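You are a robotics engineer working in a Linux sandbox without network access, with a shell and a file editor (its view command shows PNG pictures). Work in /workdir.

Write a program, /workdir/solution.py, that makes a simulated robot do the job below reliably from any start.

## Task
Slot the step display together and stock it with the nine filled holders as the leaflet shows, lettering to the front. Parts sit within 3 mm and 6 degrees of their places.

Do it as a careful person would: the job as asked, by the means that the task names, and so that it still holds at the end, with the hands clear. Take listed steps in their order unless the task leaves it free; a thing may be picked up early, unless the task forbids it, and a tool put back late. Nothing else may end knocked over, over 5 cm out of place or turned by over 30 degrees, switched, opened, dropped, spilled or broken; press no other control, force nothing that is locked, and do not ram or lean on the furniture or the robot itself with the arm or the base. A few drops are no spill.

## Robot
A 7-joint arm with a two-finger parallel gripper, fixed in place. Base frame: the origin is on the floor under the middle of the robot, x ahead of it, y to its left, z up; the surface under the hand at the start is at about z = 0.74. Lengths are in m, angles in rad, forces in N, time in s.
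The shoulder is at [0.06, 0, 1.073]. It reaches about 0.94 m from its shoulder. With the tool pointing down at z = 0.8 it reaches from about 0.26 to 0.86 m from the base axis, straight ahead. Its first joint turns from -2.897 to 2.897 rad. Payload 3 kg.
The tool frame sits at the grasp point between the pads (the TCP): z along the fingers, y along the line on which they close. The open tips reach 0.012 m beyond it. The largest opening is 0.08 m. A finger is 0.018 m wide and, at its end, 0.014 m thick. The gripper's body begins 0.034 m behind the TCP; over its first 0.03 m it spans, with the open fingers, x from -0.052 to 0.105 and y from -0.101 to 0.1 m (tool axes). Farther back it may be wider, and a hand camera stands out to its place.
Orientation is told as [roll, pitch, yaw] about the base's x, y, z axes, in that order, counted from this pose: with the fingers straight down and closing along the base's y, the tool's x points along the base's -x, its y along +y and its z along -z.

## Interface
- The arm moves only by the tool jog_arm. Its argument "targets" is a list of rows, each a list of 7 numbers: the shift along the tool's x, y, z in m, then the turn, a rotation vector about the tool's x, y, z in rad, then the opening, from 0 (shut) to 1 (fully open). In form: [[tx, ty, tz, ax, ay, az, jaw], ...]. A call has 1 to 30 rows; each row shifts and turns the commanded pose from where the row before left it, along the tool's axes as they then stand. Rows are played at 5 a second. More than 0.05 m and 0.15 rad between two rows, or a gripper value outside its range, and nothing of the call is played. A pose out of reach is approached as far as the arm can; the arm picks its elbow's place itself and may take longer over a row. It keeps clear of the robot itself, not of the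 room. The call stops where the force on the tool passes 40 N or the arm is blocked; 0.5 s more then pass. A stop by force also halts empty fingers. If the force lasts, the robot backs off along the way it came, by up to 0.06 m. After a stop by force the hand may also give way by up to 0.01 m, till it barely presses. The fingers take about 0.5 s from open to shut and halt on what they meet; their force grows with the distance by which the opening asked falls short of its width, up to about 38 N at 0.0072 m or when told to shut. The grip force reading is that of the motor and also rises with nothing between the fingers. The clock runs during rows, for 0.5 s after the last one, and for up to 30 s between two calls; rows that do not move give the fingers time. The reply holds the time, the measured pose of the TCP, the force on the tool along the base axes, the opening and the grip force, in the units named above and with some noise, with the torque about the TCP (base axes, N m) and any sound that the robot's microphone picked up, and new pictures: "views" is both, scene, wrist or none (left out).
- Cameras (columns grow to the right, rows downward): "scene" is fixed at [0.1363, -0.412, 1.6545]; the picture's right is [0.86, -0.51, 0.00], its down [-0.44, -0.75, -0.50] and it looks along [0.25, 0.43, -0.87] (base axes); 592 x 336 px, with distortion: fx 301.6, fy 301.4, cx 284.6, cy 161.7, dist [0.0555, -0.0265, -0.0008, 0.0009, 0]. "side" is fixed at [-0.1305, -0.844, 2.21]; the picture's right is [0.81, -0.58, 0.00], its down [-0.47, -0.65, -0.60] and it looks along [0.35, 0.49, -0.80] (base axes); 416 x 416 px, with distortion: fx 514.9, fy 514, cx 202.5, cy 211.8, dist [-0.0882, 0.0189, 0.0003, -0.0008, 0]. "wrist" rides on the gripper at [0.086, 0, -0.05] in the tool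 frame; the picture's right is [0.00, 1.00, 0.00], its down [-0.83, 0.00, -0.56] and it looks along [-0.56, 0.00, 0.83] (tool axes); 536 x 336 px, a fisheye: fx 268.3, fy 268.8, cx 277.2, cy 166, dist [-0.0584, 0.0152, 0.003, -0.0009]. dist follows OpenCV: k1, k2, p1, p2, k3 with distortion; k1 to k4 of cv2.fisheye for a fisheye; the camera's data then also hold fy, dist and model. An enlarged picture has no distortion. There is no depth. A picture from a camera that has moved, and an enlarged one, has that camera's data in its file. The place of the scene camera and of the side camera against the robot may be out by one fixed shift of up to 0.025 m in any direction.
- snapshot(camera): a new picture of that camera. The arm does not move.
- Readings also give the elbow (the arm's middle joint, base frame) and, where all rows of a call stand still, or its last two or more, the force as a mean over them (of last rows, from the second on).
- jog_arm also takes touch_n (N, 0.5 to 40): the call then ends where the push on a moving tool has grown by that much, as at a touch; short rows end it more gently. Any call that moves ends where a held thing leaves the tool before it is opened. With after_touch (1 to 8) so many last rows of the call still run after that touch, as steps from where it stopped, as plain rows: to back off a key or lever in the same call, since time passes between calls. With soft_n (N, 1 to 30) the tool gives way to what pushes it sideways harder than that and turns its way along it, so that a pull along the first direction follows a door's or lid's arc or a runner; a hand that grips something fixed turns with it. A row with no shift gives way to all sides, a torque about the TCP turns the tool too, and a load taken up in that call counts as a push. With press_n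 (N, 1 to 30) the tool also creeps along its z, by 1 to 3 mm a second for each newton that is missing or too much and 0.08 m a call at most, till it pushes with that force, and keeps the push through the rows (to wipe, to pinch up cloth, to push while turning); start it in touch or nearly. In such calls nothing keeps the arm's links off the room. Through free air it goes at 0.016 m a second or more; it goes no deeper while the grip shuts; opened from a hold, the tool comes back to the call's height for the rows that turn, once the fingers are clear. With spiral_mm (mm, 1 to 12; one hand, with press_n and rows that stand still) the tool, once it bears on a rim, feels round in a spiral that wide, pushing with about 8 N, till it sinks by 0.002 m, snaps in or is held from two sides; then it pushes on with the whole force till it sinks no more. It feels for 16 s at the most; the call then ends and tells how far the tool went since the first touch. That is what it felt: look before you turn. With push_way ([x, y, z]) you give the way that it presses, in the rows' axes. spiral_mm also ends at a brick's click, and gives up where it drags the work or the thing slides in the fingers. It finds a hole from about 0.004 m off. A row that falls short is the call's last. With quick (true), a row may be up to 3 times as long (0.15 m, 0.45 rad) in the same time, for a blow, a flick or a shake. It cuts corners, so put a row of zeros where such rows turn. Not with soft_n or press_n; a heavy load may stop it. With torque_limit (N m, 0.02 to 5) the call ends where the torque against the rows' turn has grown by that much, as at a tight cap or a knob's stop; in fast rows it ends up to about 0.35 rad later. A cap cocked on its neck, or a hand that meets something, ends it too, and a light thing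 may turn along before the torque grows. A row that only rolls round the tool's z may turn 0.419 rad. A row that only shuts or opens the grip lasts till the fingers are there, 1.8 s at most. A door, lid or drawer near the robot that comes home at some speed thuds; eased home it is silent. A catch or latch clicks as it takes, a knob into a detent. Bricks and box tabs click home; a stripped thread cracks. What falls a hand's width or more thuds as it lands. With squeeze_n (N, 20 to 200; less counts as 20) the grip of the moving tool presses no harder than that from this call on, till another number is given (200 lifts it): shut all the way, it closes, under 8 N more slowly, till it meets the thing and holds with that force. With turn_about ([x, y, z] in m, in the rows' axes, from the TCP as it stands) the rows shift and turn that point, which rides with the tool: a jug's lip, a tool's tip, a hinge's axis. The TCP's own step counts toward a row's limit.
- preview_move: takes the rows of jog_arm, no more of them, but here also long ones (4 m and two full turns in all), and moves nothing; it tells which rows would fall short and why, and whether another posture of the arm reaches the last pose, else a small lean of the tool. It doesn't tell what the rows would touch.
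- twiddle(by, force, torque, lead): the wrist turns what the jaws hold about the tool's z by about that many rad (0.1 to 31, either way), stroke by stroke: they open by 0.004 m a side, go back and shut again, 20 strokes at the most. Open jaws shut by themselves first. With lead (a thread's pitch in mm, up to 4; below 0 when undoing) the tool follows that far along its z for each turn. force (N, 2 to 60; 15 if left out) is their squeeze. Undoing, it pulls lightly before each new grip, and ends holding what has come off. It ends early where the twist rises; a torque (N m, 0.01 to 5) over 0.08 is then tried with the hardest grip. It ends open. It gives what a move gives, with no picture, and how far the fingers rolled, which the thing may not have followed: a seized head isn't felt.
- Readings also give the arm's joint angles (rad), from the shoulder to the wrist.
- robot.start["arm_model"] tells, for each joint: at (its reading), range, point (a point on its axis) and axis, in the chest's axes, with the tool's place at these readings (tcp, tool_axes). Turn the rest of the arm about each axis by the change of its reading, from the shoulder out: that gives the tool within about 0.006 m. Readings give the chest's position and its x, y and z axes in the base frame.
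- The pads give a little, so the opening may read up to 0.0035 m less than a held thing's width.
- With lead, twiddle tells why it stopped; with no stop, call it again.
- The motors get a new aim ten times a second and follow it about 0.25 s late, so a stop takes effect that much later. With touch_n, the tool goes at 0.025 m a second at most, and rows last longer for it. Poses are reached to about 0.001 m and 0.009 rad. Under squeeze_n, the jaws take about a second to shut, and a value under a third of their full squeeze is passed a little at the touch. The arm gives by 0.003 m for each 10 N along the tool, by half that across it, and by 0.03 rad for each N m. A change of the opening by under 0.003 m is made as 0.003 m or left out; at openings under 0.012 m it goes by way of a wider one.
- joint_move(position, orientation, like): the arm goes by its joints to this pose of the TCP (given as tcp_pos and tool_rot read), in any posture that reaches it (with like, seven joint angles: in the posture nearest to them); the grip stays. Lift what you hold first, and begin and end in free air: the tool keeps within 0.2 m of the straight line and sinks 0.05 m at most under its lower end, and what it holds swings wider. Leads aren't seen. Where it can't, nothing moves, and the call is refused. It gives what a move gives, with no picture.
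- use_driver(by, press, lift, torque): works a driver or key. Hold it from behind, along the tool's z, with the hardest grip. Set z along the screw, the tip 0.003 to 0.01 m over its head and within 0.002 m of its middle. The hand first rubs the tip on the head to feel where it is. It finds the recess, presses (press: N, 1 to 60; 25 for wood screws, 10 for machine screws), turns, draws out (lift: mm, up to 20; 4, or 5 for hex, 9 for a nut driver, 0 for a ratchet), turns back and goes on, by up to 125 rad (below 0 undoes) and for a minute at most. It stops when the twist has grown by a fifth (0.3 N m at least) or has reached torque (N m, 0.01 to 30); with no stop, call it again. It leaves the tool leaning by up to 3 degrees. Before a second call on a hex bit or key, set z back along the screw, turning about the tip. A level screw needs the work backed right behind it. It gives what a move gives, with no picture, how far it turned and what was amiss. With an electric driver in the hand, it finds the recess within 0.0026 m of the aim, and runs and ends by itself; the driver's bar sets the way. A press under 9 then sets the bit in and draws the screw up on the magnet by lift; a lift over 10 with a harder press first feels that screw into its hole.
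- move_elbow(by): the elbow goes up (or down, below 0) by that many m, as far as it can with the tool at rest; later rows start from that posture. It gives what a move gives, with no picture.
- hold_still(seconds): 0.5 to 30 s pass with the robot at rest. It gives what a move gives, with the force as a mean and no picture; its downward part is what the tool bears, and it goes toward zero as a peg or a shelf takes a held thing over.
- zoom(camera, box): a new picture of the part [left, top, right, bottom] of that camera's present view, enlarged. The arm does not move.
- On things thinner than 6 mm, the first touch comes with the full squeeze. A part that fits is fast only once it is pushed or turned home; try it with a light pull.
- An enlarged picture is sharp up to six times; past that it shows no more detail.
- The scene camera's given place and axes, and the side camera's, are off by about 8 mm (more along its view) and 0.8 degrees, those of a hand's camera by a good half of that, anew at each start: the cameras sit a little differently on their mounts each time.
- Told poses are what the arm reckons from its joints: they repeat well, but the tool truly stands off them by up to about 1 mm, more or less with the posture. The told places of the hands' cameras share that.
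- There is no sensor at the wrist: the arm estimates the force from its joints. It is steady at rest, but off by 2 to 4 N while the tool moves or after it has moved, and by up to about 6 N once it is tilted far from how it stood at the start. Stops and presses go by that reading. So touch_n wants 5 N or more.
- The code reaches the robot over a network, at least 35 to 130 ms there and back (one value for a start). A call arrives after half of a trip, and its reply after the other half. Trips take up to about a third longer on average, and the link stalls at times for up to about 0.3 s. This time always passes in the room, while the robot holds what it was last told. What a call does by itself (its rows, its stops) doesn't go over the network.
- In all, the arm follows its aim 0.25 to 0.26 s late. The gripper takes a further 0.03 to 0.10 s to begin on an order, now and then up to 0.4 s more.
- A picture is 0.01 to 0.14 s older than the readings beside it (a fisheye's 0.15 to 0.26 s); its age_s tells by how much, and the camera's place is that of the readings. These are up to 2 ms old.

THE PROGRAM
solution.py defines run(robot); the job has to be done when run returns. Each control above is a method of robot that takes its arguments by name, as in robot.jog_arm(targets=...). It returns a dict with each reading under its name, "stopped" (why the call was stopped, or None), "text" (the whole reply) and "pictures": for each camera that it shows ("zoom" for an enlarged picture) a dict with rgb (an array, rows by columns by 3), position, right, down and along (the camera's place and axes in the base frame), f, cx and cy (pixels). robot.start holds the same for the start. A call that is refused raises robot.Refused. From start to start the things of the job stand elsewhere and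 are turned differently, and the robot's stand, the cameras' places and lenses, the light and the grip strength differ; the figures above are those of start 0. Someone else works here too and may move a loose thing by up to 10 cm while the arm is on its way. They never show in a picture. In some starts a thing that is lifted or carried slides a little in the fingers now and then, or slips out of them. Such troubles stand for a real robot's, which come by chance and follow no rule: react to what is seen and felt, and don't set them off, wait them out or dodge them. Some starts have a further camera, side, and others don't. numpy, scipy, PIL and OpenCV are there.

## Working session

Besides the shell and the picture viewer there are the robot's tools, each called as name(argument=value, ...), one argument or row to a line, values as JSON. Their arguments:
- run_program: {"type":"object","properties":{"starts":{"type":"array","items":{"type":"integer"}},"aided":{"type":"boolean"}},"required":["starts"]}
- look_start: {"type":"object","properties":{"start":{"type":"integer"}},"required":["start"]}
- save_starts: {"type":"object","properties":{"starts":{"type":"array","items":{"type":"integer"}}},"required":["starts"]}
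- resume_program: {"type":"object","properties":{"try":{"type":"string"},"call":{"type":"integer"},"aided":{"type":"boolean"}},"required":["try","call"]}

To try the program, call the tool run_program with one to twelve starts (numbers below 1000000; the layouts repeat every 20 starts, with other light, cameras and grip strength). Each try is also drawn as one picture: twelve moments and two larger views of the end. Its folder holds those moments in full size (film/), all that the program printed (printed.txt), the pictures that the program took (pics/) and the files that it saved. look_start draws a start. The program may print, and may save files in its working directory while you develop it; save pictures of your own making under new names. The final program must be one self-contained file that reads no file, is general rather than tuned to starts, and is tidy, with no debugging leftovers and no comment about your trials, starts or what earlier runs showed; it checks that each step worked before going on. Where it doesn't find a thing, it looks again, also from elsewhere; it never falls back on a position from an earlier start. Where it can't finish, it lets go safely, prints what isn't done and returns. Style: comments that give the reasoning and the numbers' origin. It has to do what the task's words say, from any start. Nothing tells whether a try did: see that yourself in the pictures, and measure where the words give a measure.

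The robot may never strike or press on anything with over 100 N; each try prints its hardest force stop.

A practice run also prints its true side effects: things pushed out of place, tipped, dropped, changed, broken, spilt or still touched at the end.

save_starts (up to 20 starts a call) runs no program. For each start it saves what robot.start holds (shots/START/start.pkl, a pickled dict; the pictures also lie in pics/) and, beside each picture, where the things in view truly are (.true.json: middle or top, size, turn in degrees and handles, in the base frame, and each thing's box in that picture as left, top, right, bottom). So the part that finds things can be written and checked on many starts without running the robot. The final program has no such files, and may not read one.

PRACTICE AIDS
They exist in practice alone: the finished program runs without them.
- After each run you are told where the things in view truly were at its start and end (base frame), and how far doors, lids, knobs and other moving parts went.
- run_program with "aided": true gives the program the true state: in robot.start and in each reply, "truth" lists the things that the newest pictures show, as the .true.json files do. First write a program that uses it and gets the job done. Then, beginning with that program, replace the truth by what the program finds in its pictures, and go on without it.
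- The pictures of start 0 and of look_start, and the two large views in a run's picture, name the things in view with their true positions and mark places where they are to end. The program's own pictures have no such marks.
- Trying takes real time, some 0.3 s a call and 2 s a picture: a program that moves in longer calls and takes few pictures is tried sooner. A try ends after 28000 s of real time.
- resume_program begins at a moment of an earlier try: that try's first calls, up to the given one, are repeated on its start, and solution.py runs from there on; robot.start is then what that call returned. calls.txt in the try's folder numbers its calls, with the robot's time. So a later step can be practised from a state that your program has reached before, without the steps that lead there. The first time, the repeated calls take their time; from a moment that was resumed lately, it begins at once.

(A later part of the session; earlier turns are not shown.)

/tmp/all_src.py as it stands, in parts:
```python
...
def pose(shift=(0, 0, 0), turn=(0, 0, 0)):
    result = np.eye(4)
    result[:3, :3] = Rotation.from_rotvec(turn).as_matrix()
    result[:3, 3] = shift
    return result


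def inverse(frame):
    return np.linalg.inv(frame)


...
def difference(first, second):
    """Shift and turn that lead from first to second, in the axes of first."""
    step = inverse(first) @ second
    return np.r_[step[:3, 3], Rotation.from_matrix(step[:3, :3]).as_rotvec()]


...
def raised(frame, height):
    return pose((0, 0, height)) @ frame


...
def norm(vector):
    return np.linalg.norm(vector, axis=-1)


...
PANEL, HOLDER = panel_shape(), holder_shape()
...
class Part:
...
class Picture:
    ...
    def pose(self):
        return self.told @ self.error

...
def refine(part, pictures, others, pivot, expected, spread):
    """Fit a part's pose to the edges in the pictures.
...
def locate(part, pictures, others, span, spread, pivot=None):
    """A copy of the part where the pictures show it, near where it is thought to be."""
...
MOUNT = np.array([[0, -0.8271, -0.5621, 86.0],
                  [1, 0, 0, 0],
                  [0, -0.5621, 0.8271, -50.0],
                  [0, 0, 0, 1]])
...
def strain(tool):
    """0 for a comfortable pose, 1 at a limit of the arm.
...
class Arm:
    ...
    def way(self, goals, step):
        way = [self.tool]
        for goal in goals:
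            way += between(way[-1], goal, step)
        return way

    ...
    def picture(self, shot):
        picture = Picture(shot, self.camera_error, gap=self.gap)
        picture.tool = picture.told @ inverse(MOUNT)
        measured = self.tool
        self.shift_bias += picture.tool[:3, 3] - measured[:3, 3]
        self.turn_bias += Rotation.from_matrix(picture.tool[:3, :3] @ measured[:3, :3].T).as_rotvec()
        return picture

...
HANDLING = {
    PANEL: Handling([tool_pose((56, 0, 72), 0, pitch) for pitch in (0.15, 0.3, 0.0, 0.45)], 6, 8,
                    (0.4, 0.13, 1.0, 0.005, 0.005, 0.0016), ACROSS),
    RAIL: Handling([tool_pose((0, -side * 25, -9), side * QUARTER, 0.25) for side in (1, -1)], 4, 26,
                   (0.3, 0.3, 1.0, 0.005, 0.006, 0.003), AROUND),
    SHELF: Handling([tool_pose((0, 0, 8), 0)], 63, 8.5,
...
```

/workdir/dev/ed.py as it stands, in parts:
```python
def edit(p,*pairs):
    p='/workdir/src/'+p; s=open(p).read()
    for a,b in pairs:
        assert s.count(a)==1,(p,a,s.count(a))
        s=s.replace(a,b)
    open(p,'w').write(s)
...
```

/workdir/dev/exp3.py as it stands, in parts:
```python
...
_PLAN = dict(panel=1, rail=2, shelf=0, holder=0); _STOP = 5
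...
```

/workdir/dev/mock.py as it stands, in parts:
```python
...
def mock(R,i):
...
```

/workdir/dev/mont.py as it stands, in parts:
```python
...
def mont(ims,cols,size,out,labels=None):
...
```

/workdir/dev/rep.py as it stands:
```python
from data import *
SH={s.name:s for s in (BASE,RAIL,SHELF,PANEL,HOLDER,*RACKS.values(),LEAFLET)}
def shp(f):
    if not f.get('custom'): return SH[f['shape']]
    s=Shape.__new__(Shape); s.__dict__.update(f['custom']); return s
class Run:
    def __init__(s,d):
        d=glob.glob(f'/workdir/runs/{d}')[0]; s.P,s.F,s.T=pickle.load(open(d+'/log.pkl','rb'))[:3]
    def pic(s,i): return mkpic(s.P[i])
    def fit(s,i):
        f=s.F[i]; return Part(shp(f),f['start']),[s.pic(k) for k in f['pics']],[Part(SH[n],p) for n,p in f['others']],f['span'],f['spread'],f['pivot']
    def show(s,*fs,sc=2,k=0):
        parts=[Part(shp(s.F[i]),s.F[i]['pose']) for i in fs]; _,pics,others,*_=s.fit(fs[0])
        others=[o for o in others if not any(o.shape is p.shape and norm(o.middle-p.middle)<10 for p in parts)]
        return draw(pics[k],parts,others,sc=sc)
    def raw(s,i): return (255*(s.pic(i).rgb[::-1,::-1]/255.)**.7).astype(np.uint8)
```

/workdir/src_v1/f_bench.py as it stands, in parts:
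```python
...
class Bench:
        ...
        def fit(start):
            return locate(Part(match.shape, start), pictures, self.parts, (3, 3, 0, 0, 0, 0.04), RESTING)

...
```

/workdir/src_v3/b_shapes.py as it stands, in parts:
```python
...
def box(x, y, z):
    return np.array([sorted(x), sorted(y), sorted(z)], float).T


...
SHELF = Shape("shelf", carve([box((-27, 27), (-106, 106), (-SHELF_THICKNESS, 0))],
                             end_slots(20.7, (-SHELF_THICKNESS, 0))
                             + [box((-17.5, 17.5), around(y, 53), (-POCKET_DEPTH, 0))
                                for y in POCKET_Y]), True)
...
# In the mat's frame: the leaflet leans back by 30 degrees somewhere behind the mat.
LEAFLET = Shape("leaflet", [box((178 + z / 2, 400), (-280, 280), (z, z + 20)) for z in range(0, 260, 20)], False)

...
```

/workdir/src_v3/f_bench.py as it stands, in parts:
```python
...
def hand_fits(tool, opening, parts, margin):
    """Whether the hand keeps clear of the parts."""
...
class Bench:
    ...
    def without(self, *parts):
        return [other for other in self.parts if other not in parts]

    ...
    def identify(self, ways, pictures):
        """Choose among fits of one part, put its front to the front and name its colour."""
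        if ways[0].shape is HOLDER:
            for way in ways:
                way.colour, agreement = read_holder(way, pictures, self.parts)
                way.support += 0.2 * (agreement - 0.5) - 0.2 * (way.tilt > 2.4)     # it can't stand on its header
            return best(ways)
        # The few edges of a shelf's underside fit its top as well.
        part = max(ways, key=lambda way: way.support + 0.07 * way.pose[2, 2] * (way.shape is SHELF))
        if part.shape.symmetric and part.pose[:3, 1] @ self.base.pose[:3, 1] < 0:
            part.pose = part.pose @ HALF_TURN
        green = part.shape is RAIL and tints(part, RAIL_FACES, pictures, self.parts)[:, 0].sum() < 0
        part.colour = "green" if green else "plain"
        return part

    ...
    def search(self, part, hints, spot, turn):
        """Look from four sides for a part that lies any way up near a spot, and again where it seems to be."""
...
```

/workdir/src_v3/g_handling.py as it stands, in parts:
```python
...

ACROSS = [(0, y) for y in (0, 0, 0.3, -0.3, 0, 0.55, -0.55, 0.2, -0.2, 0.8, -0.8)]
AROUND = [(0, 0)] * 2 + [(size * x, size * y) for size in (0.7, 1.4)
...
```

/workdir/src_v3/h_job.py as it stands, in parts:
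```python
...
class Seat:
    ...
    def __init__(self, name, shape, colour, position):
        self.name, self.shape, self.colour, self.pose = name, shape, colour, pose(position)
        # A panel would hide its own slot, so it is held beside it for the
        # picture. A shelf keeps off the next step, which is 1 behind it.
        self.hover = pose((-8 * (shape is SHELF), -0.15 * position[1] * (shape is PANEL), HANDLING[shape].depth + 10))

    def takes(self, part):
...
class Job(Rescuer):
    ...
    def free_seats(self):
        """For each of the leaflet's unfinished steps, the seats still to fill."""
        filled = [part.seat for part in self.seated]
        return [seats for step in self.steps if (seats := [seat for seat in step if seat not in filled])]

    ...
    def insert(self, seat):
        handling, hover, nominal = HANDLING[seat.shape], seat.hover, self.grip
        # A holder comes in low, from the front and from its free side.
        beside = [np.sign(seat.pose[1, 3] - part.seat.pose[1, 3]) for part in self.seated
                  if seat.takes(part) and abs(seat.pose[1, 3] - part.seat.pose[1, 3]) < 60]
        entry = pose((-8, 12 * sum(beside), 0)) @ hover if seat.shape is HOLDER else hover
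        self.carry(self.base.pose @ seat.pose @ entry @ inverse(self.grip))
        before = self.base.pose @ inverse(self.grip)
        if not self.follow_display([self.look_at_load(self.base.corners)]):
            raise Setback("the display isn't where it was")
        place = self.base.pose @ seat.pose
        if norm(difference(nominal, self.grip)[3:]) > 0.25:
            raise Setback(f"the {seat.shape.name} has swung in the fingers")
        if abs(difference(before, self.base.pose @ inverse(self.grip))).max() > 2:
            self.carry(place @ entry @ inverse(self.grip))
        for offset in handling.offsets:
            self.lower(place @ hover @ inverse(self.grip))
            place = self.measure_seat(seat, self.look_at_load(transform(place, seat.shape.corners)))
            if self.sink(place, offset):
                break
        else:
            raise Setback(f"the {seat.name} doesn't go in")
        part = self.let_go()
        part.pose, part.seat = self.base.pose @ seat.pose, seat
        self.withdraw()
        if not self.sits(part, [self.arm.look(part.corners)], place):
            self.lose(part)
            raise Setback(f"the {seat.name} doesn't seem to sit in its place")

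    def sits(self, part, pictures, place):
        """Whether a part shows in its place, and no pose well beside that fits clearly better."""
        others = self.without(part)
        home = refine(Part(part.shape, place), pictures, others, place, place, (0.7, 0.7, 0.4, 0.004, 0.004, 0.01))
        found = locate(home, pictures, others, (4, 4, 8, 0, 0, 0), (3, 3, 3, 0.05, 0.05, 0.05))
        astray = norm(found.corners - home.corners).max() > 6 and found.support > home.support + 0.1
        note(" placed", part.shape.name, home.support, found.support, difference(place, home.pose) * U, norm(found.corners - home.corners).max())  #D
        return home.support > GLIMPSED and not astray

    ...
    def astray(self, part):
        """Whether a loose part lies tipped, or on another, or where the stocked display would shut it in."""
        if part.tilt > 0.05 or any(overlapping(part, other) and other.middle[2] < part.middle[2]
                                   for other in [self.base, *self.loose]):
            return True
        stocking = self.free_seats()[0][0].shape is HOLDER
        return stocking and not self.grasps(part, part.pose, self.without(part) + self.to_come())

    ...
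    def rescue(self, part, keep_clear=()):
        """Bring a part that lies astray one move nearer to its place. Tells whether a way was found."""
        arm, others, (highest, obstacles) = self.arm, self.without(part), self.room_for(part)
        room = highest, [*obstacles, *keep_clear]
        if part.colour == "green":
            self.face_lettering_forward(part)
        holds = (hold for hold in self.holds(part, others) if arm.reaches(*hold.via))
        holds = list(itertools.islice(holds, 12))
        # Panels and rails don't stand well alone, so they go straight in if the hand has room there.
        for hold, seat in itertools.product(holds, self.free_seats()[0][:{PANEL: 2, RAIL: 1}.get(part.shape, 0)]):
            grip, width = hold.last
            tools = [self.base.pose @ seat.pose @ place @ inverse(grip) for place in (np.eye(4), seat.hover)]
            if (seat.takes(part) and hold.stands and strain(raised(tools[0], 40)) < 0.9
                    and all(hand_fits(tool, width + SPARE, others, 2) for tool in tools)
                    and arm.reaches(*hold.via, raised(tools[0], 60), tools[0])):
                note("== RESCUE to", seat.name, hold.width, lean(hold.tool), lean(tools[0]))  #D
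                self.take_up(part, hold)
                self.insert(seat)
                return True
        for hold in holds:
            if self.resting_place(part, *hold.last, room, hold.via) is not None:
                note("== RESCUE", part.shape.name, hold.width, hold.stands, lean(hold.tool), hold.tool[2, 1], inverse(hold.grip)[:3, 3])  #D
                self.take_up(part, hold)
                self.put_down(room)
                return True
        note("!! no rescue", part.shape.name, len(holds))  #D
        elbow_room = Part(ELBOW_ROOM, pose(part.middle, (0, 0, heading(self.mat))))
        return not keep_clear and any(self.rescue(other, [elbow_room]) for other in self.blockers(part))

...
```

View /tmp/a.png

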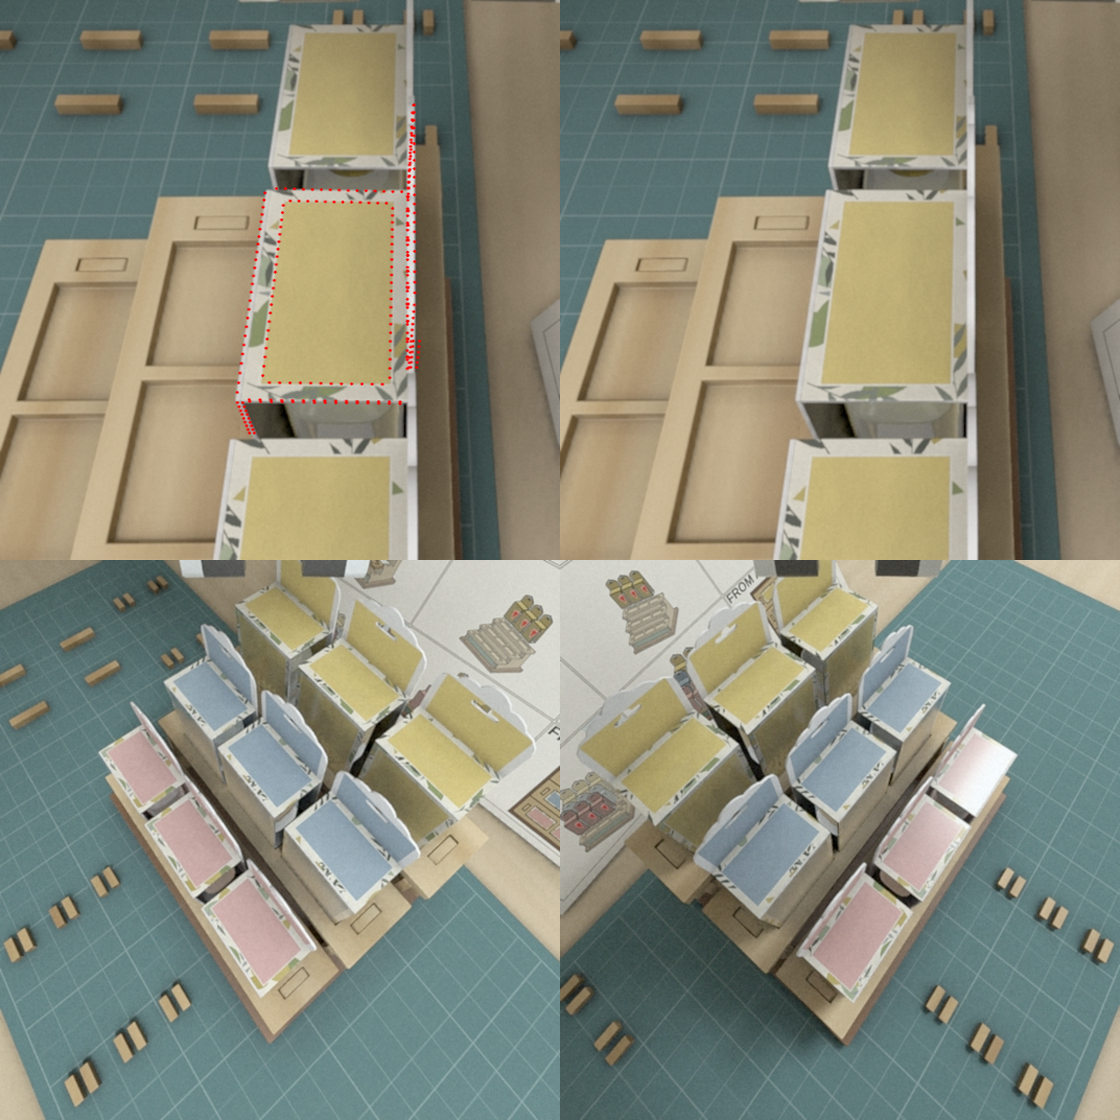

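```bash
cd /workdir && cat > /tmp/e1.py <<'EOF'
import sys; sys.path.insert(0,'dev')
from ed import *
edit('h_job.py',
("""        home = refine(Part(part.shape, place), pictures, others, place, place, (0.7, 0.7, 0.4, 0.004, 0.004, 0.01))
""","""        home = locate(Part(part.shape, place), pictures, others, (1.6, 1.6, 0, 0, 0, 0), (1, 1, 0.4, 0.004, 0.004, 0.03))
"""))
edit('f_bench.py',
("""                way.support += 0.2 * (agreement - 0.5) - 0.2 * (way.tilt > 2.4)     # it can't stand on its header
""","""                # White card in the shade looks much like blue. Nothing stands on its header.
                way.support += (0.03 if way.colour == "blue" else 0.2) * (agreement - 0.5) - 0.2 * (way.tilt > 2.4)
"""))
EOF
python3 /tmp/e1.py; cat > /tmp/t5.py <<'EOF'
from mock import *
import re
res=[]
for s in (21404,22111,21000,21808):
    R=Run(f'024_start{s}')
    for l in open(f'/workdir/runs/024_start{s}/log.txt'):
        if ' placed ' not in l: continue
        f=int(l.split()[2][1:]); p,pics,oth,*_=R.fit(f); old=float(re.search(r' (0\.\d\d) ',l)[1])
        j=mock(R,pics[0].index); seat=min((x for st in j.steps for x in st if x.shape is p.shape),key=lambda x:norm((j.base.pose@x.pose-p.pose)[:3,3]))
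        place=j.base.pose@seat.pose
        home=locate(Part(p.shape,place),pics,oth,(1.6,1.6,0,0,0,0),(1,1,.4,.004,.004,.03)); found=locate(home,pics,oth,(4,4,8,0,0,0),(3,3,3,.05,.05,.05))
        res.append((round(home.support,2),old,round(found.support,2),round(norm(found.corners-home.corners).max(),1),p.shape.name,s,f))
for r in sorted(res)[:8]: print(*r)
print()
for r in sorted(res,key=lambda r:r[0]-r[2])[:6]: print(*r)
R=Run('024_start21808'); j=mock(R,19); p=[q for q in j.loose if q.shape is PANEL][0]
pl=j.base.pose@j.free_seats()[0][0].pose
print(difference(j.base.pose,p.pose),difference(j.base.pose,j.mat),j.astray(p))
for g in HANDLING[PANEL].grasps: print([round(strain(raised(f@g,l)),2) for f in (p.pose,pl) for l in (0,60)],[o.shape.name for o in j.without(p) if not hand_fits(p.pose@g,18,[o],1.5)])
EOF
dev/py /tmp/t5.py; grep "found side" runs/024_start21808/log.txt
```

```text
0.55 0.64 0.63 4.4 holder 21808 661
0.61 0.5 0.62 1.7 holder 22111 509
0.64 0.64 0.64 0.6 holder 21404 523
0.64 0.65 0.65 1.3 holder 22111 508
0.66 0.52 0.67 3.8 holder 21000 687
0.66 0.66 0.66 0.2 holder 22111 516
0.66 0.66 0.66 0.3 holder 22111 514
0.66 0.66 0.66 0.5 side panel 21808 101

0.8 0.91 0.91 0.7 holder 21404 513
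0.55 0.64 0.63 4.4 holder 21808 661
0.85 0.72 0.9 0.4 holder 22111 410
0.72 0.69 0.77 5.2 rail 21808 336
0.86 0.87 0.9 2.6 rail 21404 115
0.86 0.86 0.9 0.4 holder 21808 544
[ 78.34 261.96  -3.97   0.    -0.    -1.57] [-52.91   0.9  -12.     0.     0.    -0.  ] False
[0.0, 0.0, 0.0, 0.0] ['leaflet']
[0.0, 0.0, 0.0, 0.0] ['leaflet']
[np.float64(0.01), np.float64(0.01), 0.0, 0.0] ['leaflet']
[0.0, 0.0, 0.0, 0.0] ['leaflet']
c41 p13 f64   found side panel plain 0.51 0.77 [33.39 261.93 -3.86 0.00 -0.00 -1.57]
c41 p13 f65   found side panel plain 0.31 0.74 [78.34 261.96 -3.97 0.00 -0.00 -1.57]
```

```bash
cd /workdir && for d in runs/024_*; do echo -n "${d:14} "; awk '/== .*rail/{exit} /==/{printf "%s %s %s|", $5,$6,$10} / sink/{printf " (%s %s %s)", $6,$8,$9}' $d/log.txt; echo; done | cut -c1-330; grep -h RESCUE runs/024_*/log.txt | grep -v panel | cut -c1-100
```

```text
21000 right side | (0] 0.24 0.64)RESCUE to 56| (0] 0.35 0.45)
21101 right side | (0] -0.30 0.96)RESCUE to 56| (0] -0.10 0.73)
21202 right side | (0] 0.25 0.84)RESCUE to 56| (0] 0.23 0.64)
21303 right side | (0] -0.23 0.67)RESCUE to 56| (0] 0.18 0.35)
21404 right side | (0] -0.29 0.80)RESCUE to 56| (0] 0.01 0.57)
21505 right side | (0] 0.22 4.97) (0] 0.18 0.83)RESCUE to 56| (0] -0.33 0.81)
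21606 right side | (0] 0.09 0.36)RESCUE to 56| (0] -0.45 0.81)
21707 right side | (0] 0.02 0.97)RESCUE to 56| (0] -0.10 0.57)
21808 right side | (0] -0.36 0.51)RESCUE to 56| (0] -0.07 8.26) (0] -0.01 8.38) (0.30] 0.34 8.26) (-0.30] -0.27 8.37) (0] 0.04 8.35) (0.55] 0.48 8.12) (-0.55] -0.30 8.63) (0.20] 0.40 8.78) (-0.20] 0.06 8.59) (0.80] 0.91 8.48) (-0.80] -0.57 8.59)RESCUE side 0.00|RESCUE to 56| (0] -0.02 7.36) (0] 0.22 0.54)
21909 right side | (0] -0.05 0.80)RESCUE to 56| (0] -0.09 0.52)
22010 right side | (0] -0.16 0.84)RESCUE to 56| (0] 0.25 0.43)
22111 right side | (0] -0.09 7.19) (0] 0.03 0.84)RESCUE to 56| (0] 0.02 0.69)
c312 p61 f247 == RESCUE holder 1 True 0.00 -0.00 [16.00 -0.00 97.00]
c330 p64 f221 == RESCUE holder 1 True 0.00 -0.00 [16.00 0.00 97.00]
```

```bash
cd /workdir && sed -n '/RESCUE to/,/== front rail/p' runs/024_start21808/log.txt | grep -E "grip|seat|shut|down" | awk 'NR<9||NR>29' | cut -c1-95; cat > /tmp/t4.py <<'EOF'
from rep import *
R=Run('024_start21808'); mont([R.show(117,119,sc=1),R.raw(23)],2,640,'/tmp/a.png')
EOF
dev/py /tmp/t4.py
```

```text
c97 p20 f102  down [-0.01 0.53 -0.38 -3.39 4.56 -6.33] [0.70 -0.90 0.90]
c98 p20 f102  shut 55.50 34.10 [0.30 -0.80 1.00]
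c102 p21 f112   grip 0.78 [0.22 -0.51 0.09 -5.84 4.55 3.90] 55.50 
c106 p22 f115   grip 0.83 [0.02 0.07 -0.08 -0.12 0.40 0.47] 55.50 
c106 p22 f116   seat 0.80 [0.18 -0.00 0.01 -0.05 0.00 -0.54]
c115 p23 f118   grip 0.83 [0.00 0.01 -0.01 0.23 0.03 0.25] 55.50 
c115 p23 f119   seat 0.80 [0.23 -0.00 -0.02 0.08 -0.07 -0.76]
c122 p24 f121   grip 0.83 [0.02 -0.00 -0.01 0.16 -0.18 0.08] 55.50 
c289 p51 f263   grip 0.83 [-0.26 0.12 -0.03 4.05 4.92 0.34] 45.30 
c293 p52 f273   grip 0.90 [-0.06 0.02 -0.07 0.57 1.67 0.65] 45.30 
c295 p52 f273  set down True [-0.28 0.36 -0.40 -3.51 -1.65 0.36] [-0.40 -0.10 -0.50]
c342 p61 f312  down [0.64 0.02 0.33 -0.88 -0.92 4.01] [-1.90 -0.60 -0.10]
c343 p61 f312  shut 54.70 33.70 [-2.30 -1.00 -0.30]
c348 p62 f314   grip 0.83 [0.75 -0.14 0.41 -3.10 -2.95 2.08] 54.70 
c351 p63 f317   grip 0.84 [0.18 0.01 -0.07 0.55 -3.53 0.04] 54.70 
c351 p63 f318   seat 0.65 [2.99 1.33 0.56 -0.68 0.60 0.92]
c362 p64 f320   grip 0.85 [0.06 0.03 -0.03 0.41 -1.06 -0.14] 54.70 
c362 p64 f321   seat 0.63 [0.59 0.13 -0.24 0.04 1.73 -0.07]
c373 p65 f323   grip 0.82 [0.08 0.00 -0.04 -0.32 0.69 -0.83] 54.70 
```

View /tmp/a.png

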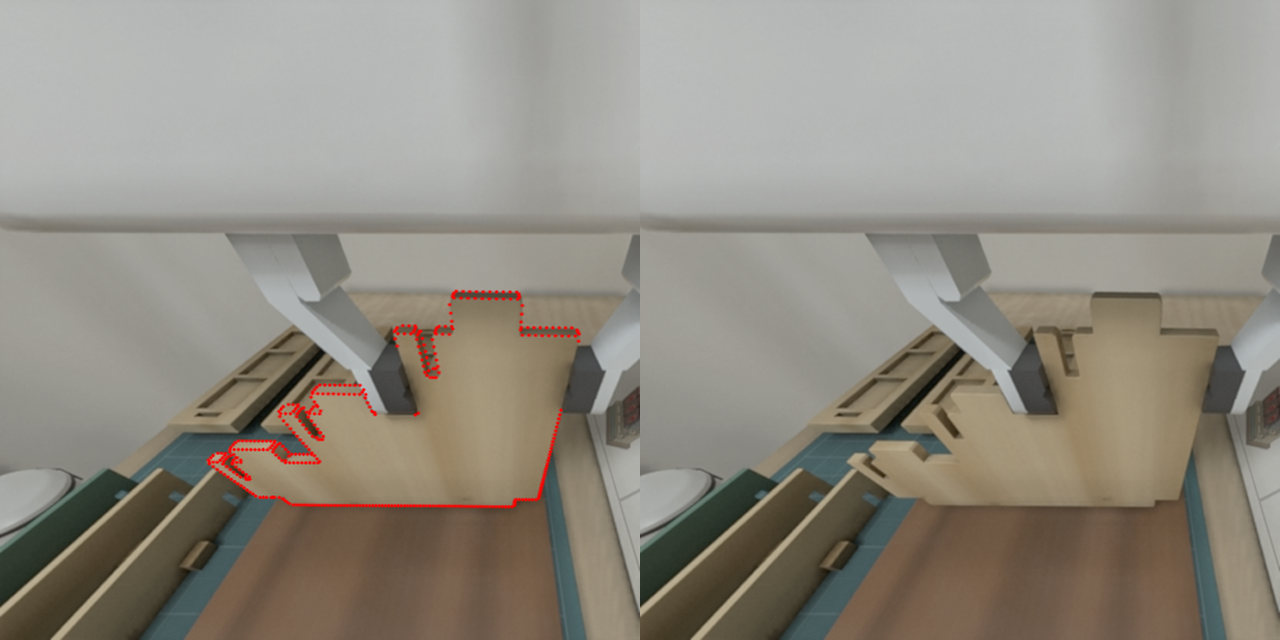

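```bash
cd /workdir && cat > /tmp/e1.py <<'EOF'
import sys; sys.path.insert(0,'dev')
from ed import *
edit('b_shapes.py',
("""[box((178 + z / 2, 400), (-280, 280), (z, z + 20)) for z in range(0, 260, 20)]""","""[box((184 + z / 2, 400), (-280, 280), (z, z + 10)) for z in range(0, 260, 10)]"""))
edit('h_job.py',
("""        # A panel would hide its own slot, so it is held beside it for the
        # picture. A shelf keeps off the next step, which is 1 behind it.
        self.hover = pose((-8 * (shape is SHELF), -0.15 * position[1] * (shape is PANEL), HANDLING[shape].depth + 10))
""","""
    def hover(self, grip):
        \"\"\"Where, from the seat, the part is held for a picture of both.

        A panel would hide its own slot, so it is held beside it, away from
        the camera. A shelf keeps off the next step, which is 1 behind it.
        \"\"\"
        camera_side = np.sign((inverse(grip) @ MOUNT)[1, 3] + 0.2 * self.pose[1, 3])
        return pose((-8 * (self.shape is SHELF), -14 * camera_side * (self.shape is PANEL),
                     HANDLING[self.shape].depth + 10))
"""),
("HANDLING[seat.shape], seat.hover, self.grip","HANDLING[seat.shape], seat.hover(self.grip), self.grip"),
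("(np.eye(4), seat.hover)]","(np.eye(4), seat.hover(grip))]"))
edit('g_handling.py',("0.2, -0.2, 0.8, -0.8)]","0.2, -0.2, 0.8, -0.8, 1.1, -1.1)]"))
EOF
python3 /tmp/e1.py; cat > dev/plan.py <<'EOF'
_SEED = 1; _PLAN = dict(panel=1, rail=2, shelf=2, holder=1); _STOP = 17; _CALLS = 1100
_run3 = _run
def _run(robot):
    k = int(robot.start['pictures']['wrist']['rgb'].sum()) % 3
    if k == 0: _PLAN.update(panel=0, rail=0, shelf=1, holder=4)
    if k == 1: _PLAN.update(panel=0, rail=3, shelf=2, holder=2)
    _run3(robot)
EOF
sed -i '/^for s in/,/^for r in sorted(res,key/d' /tmp/t5.py; dev/py /tmp/t5.py; dev/mk.sh dev/log.py dev/exp3.py dev/plan.py; python3 dev/fake.py
```

```text
[ 78.34 261.96  -3.97   0.    -0.    -1.57] [-52.91   0.9  -12.     0.     0.    -0.  ] False
[0.0, 0.0, 0.0, 0.0] []
[0.0, 0.0, 0.0, 0.0] []
[np.float64(0.01), np.float64(0.01), 0.0, 0.0] []
[0.0, 0.0, 0.0, 0.0] []
undefined set()
unused set()
```

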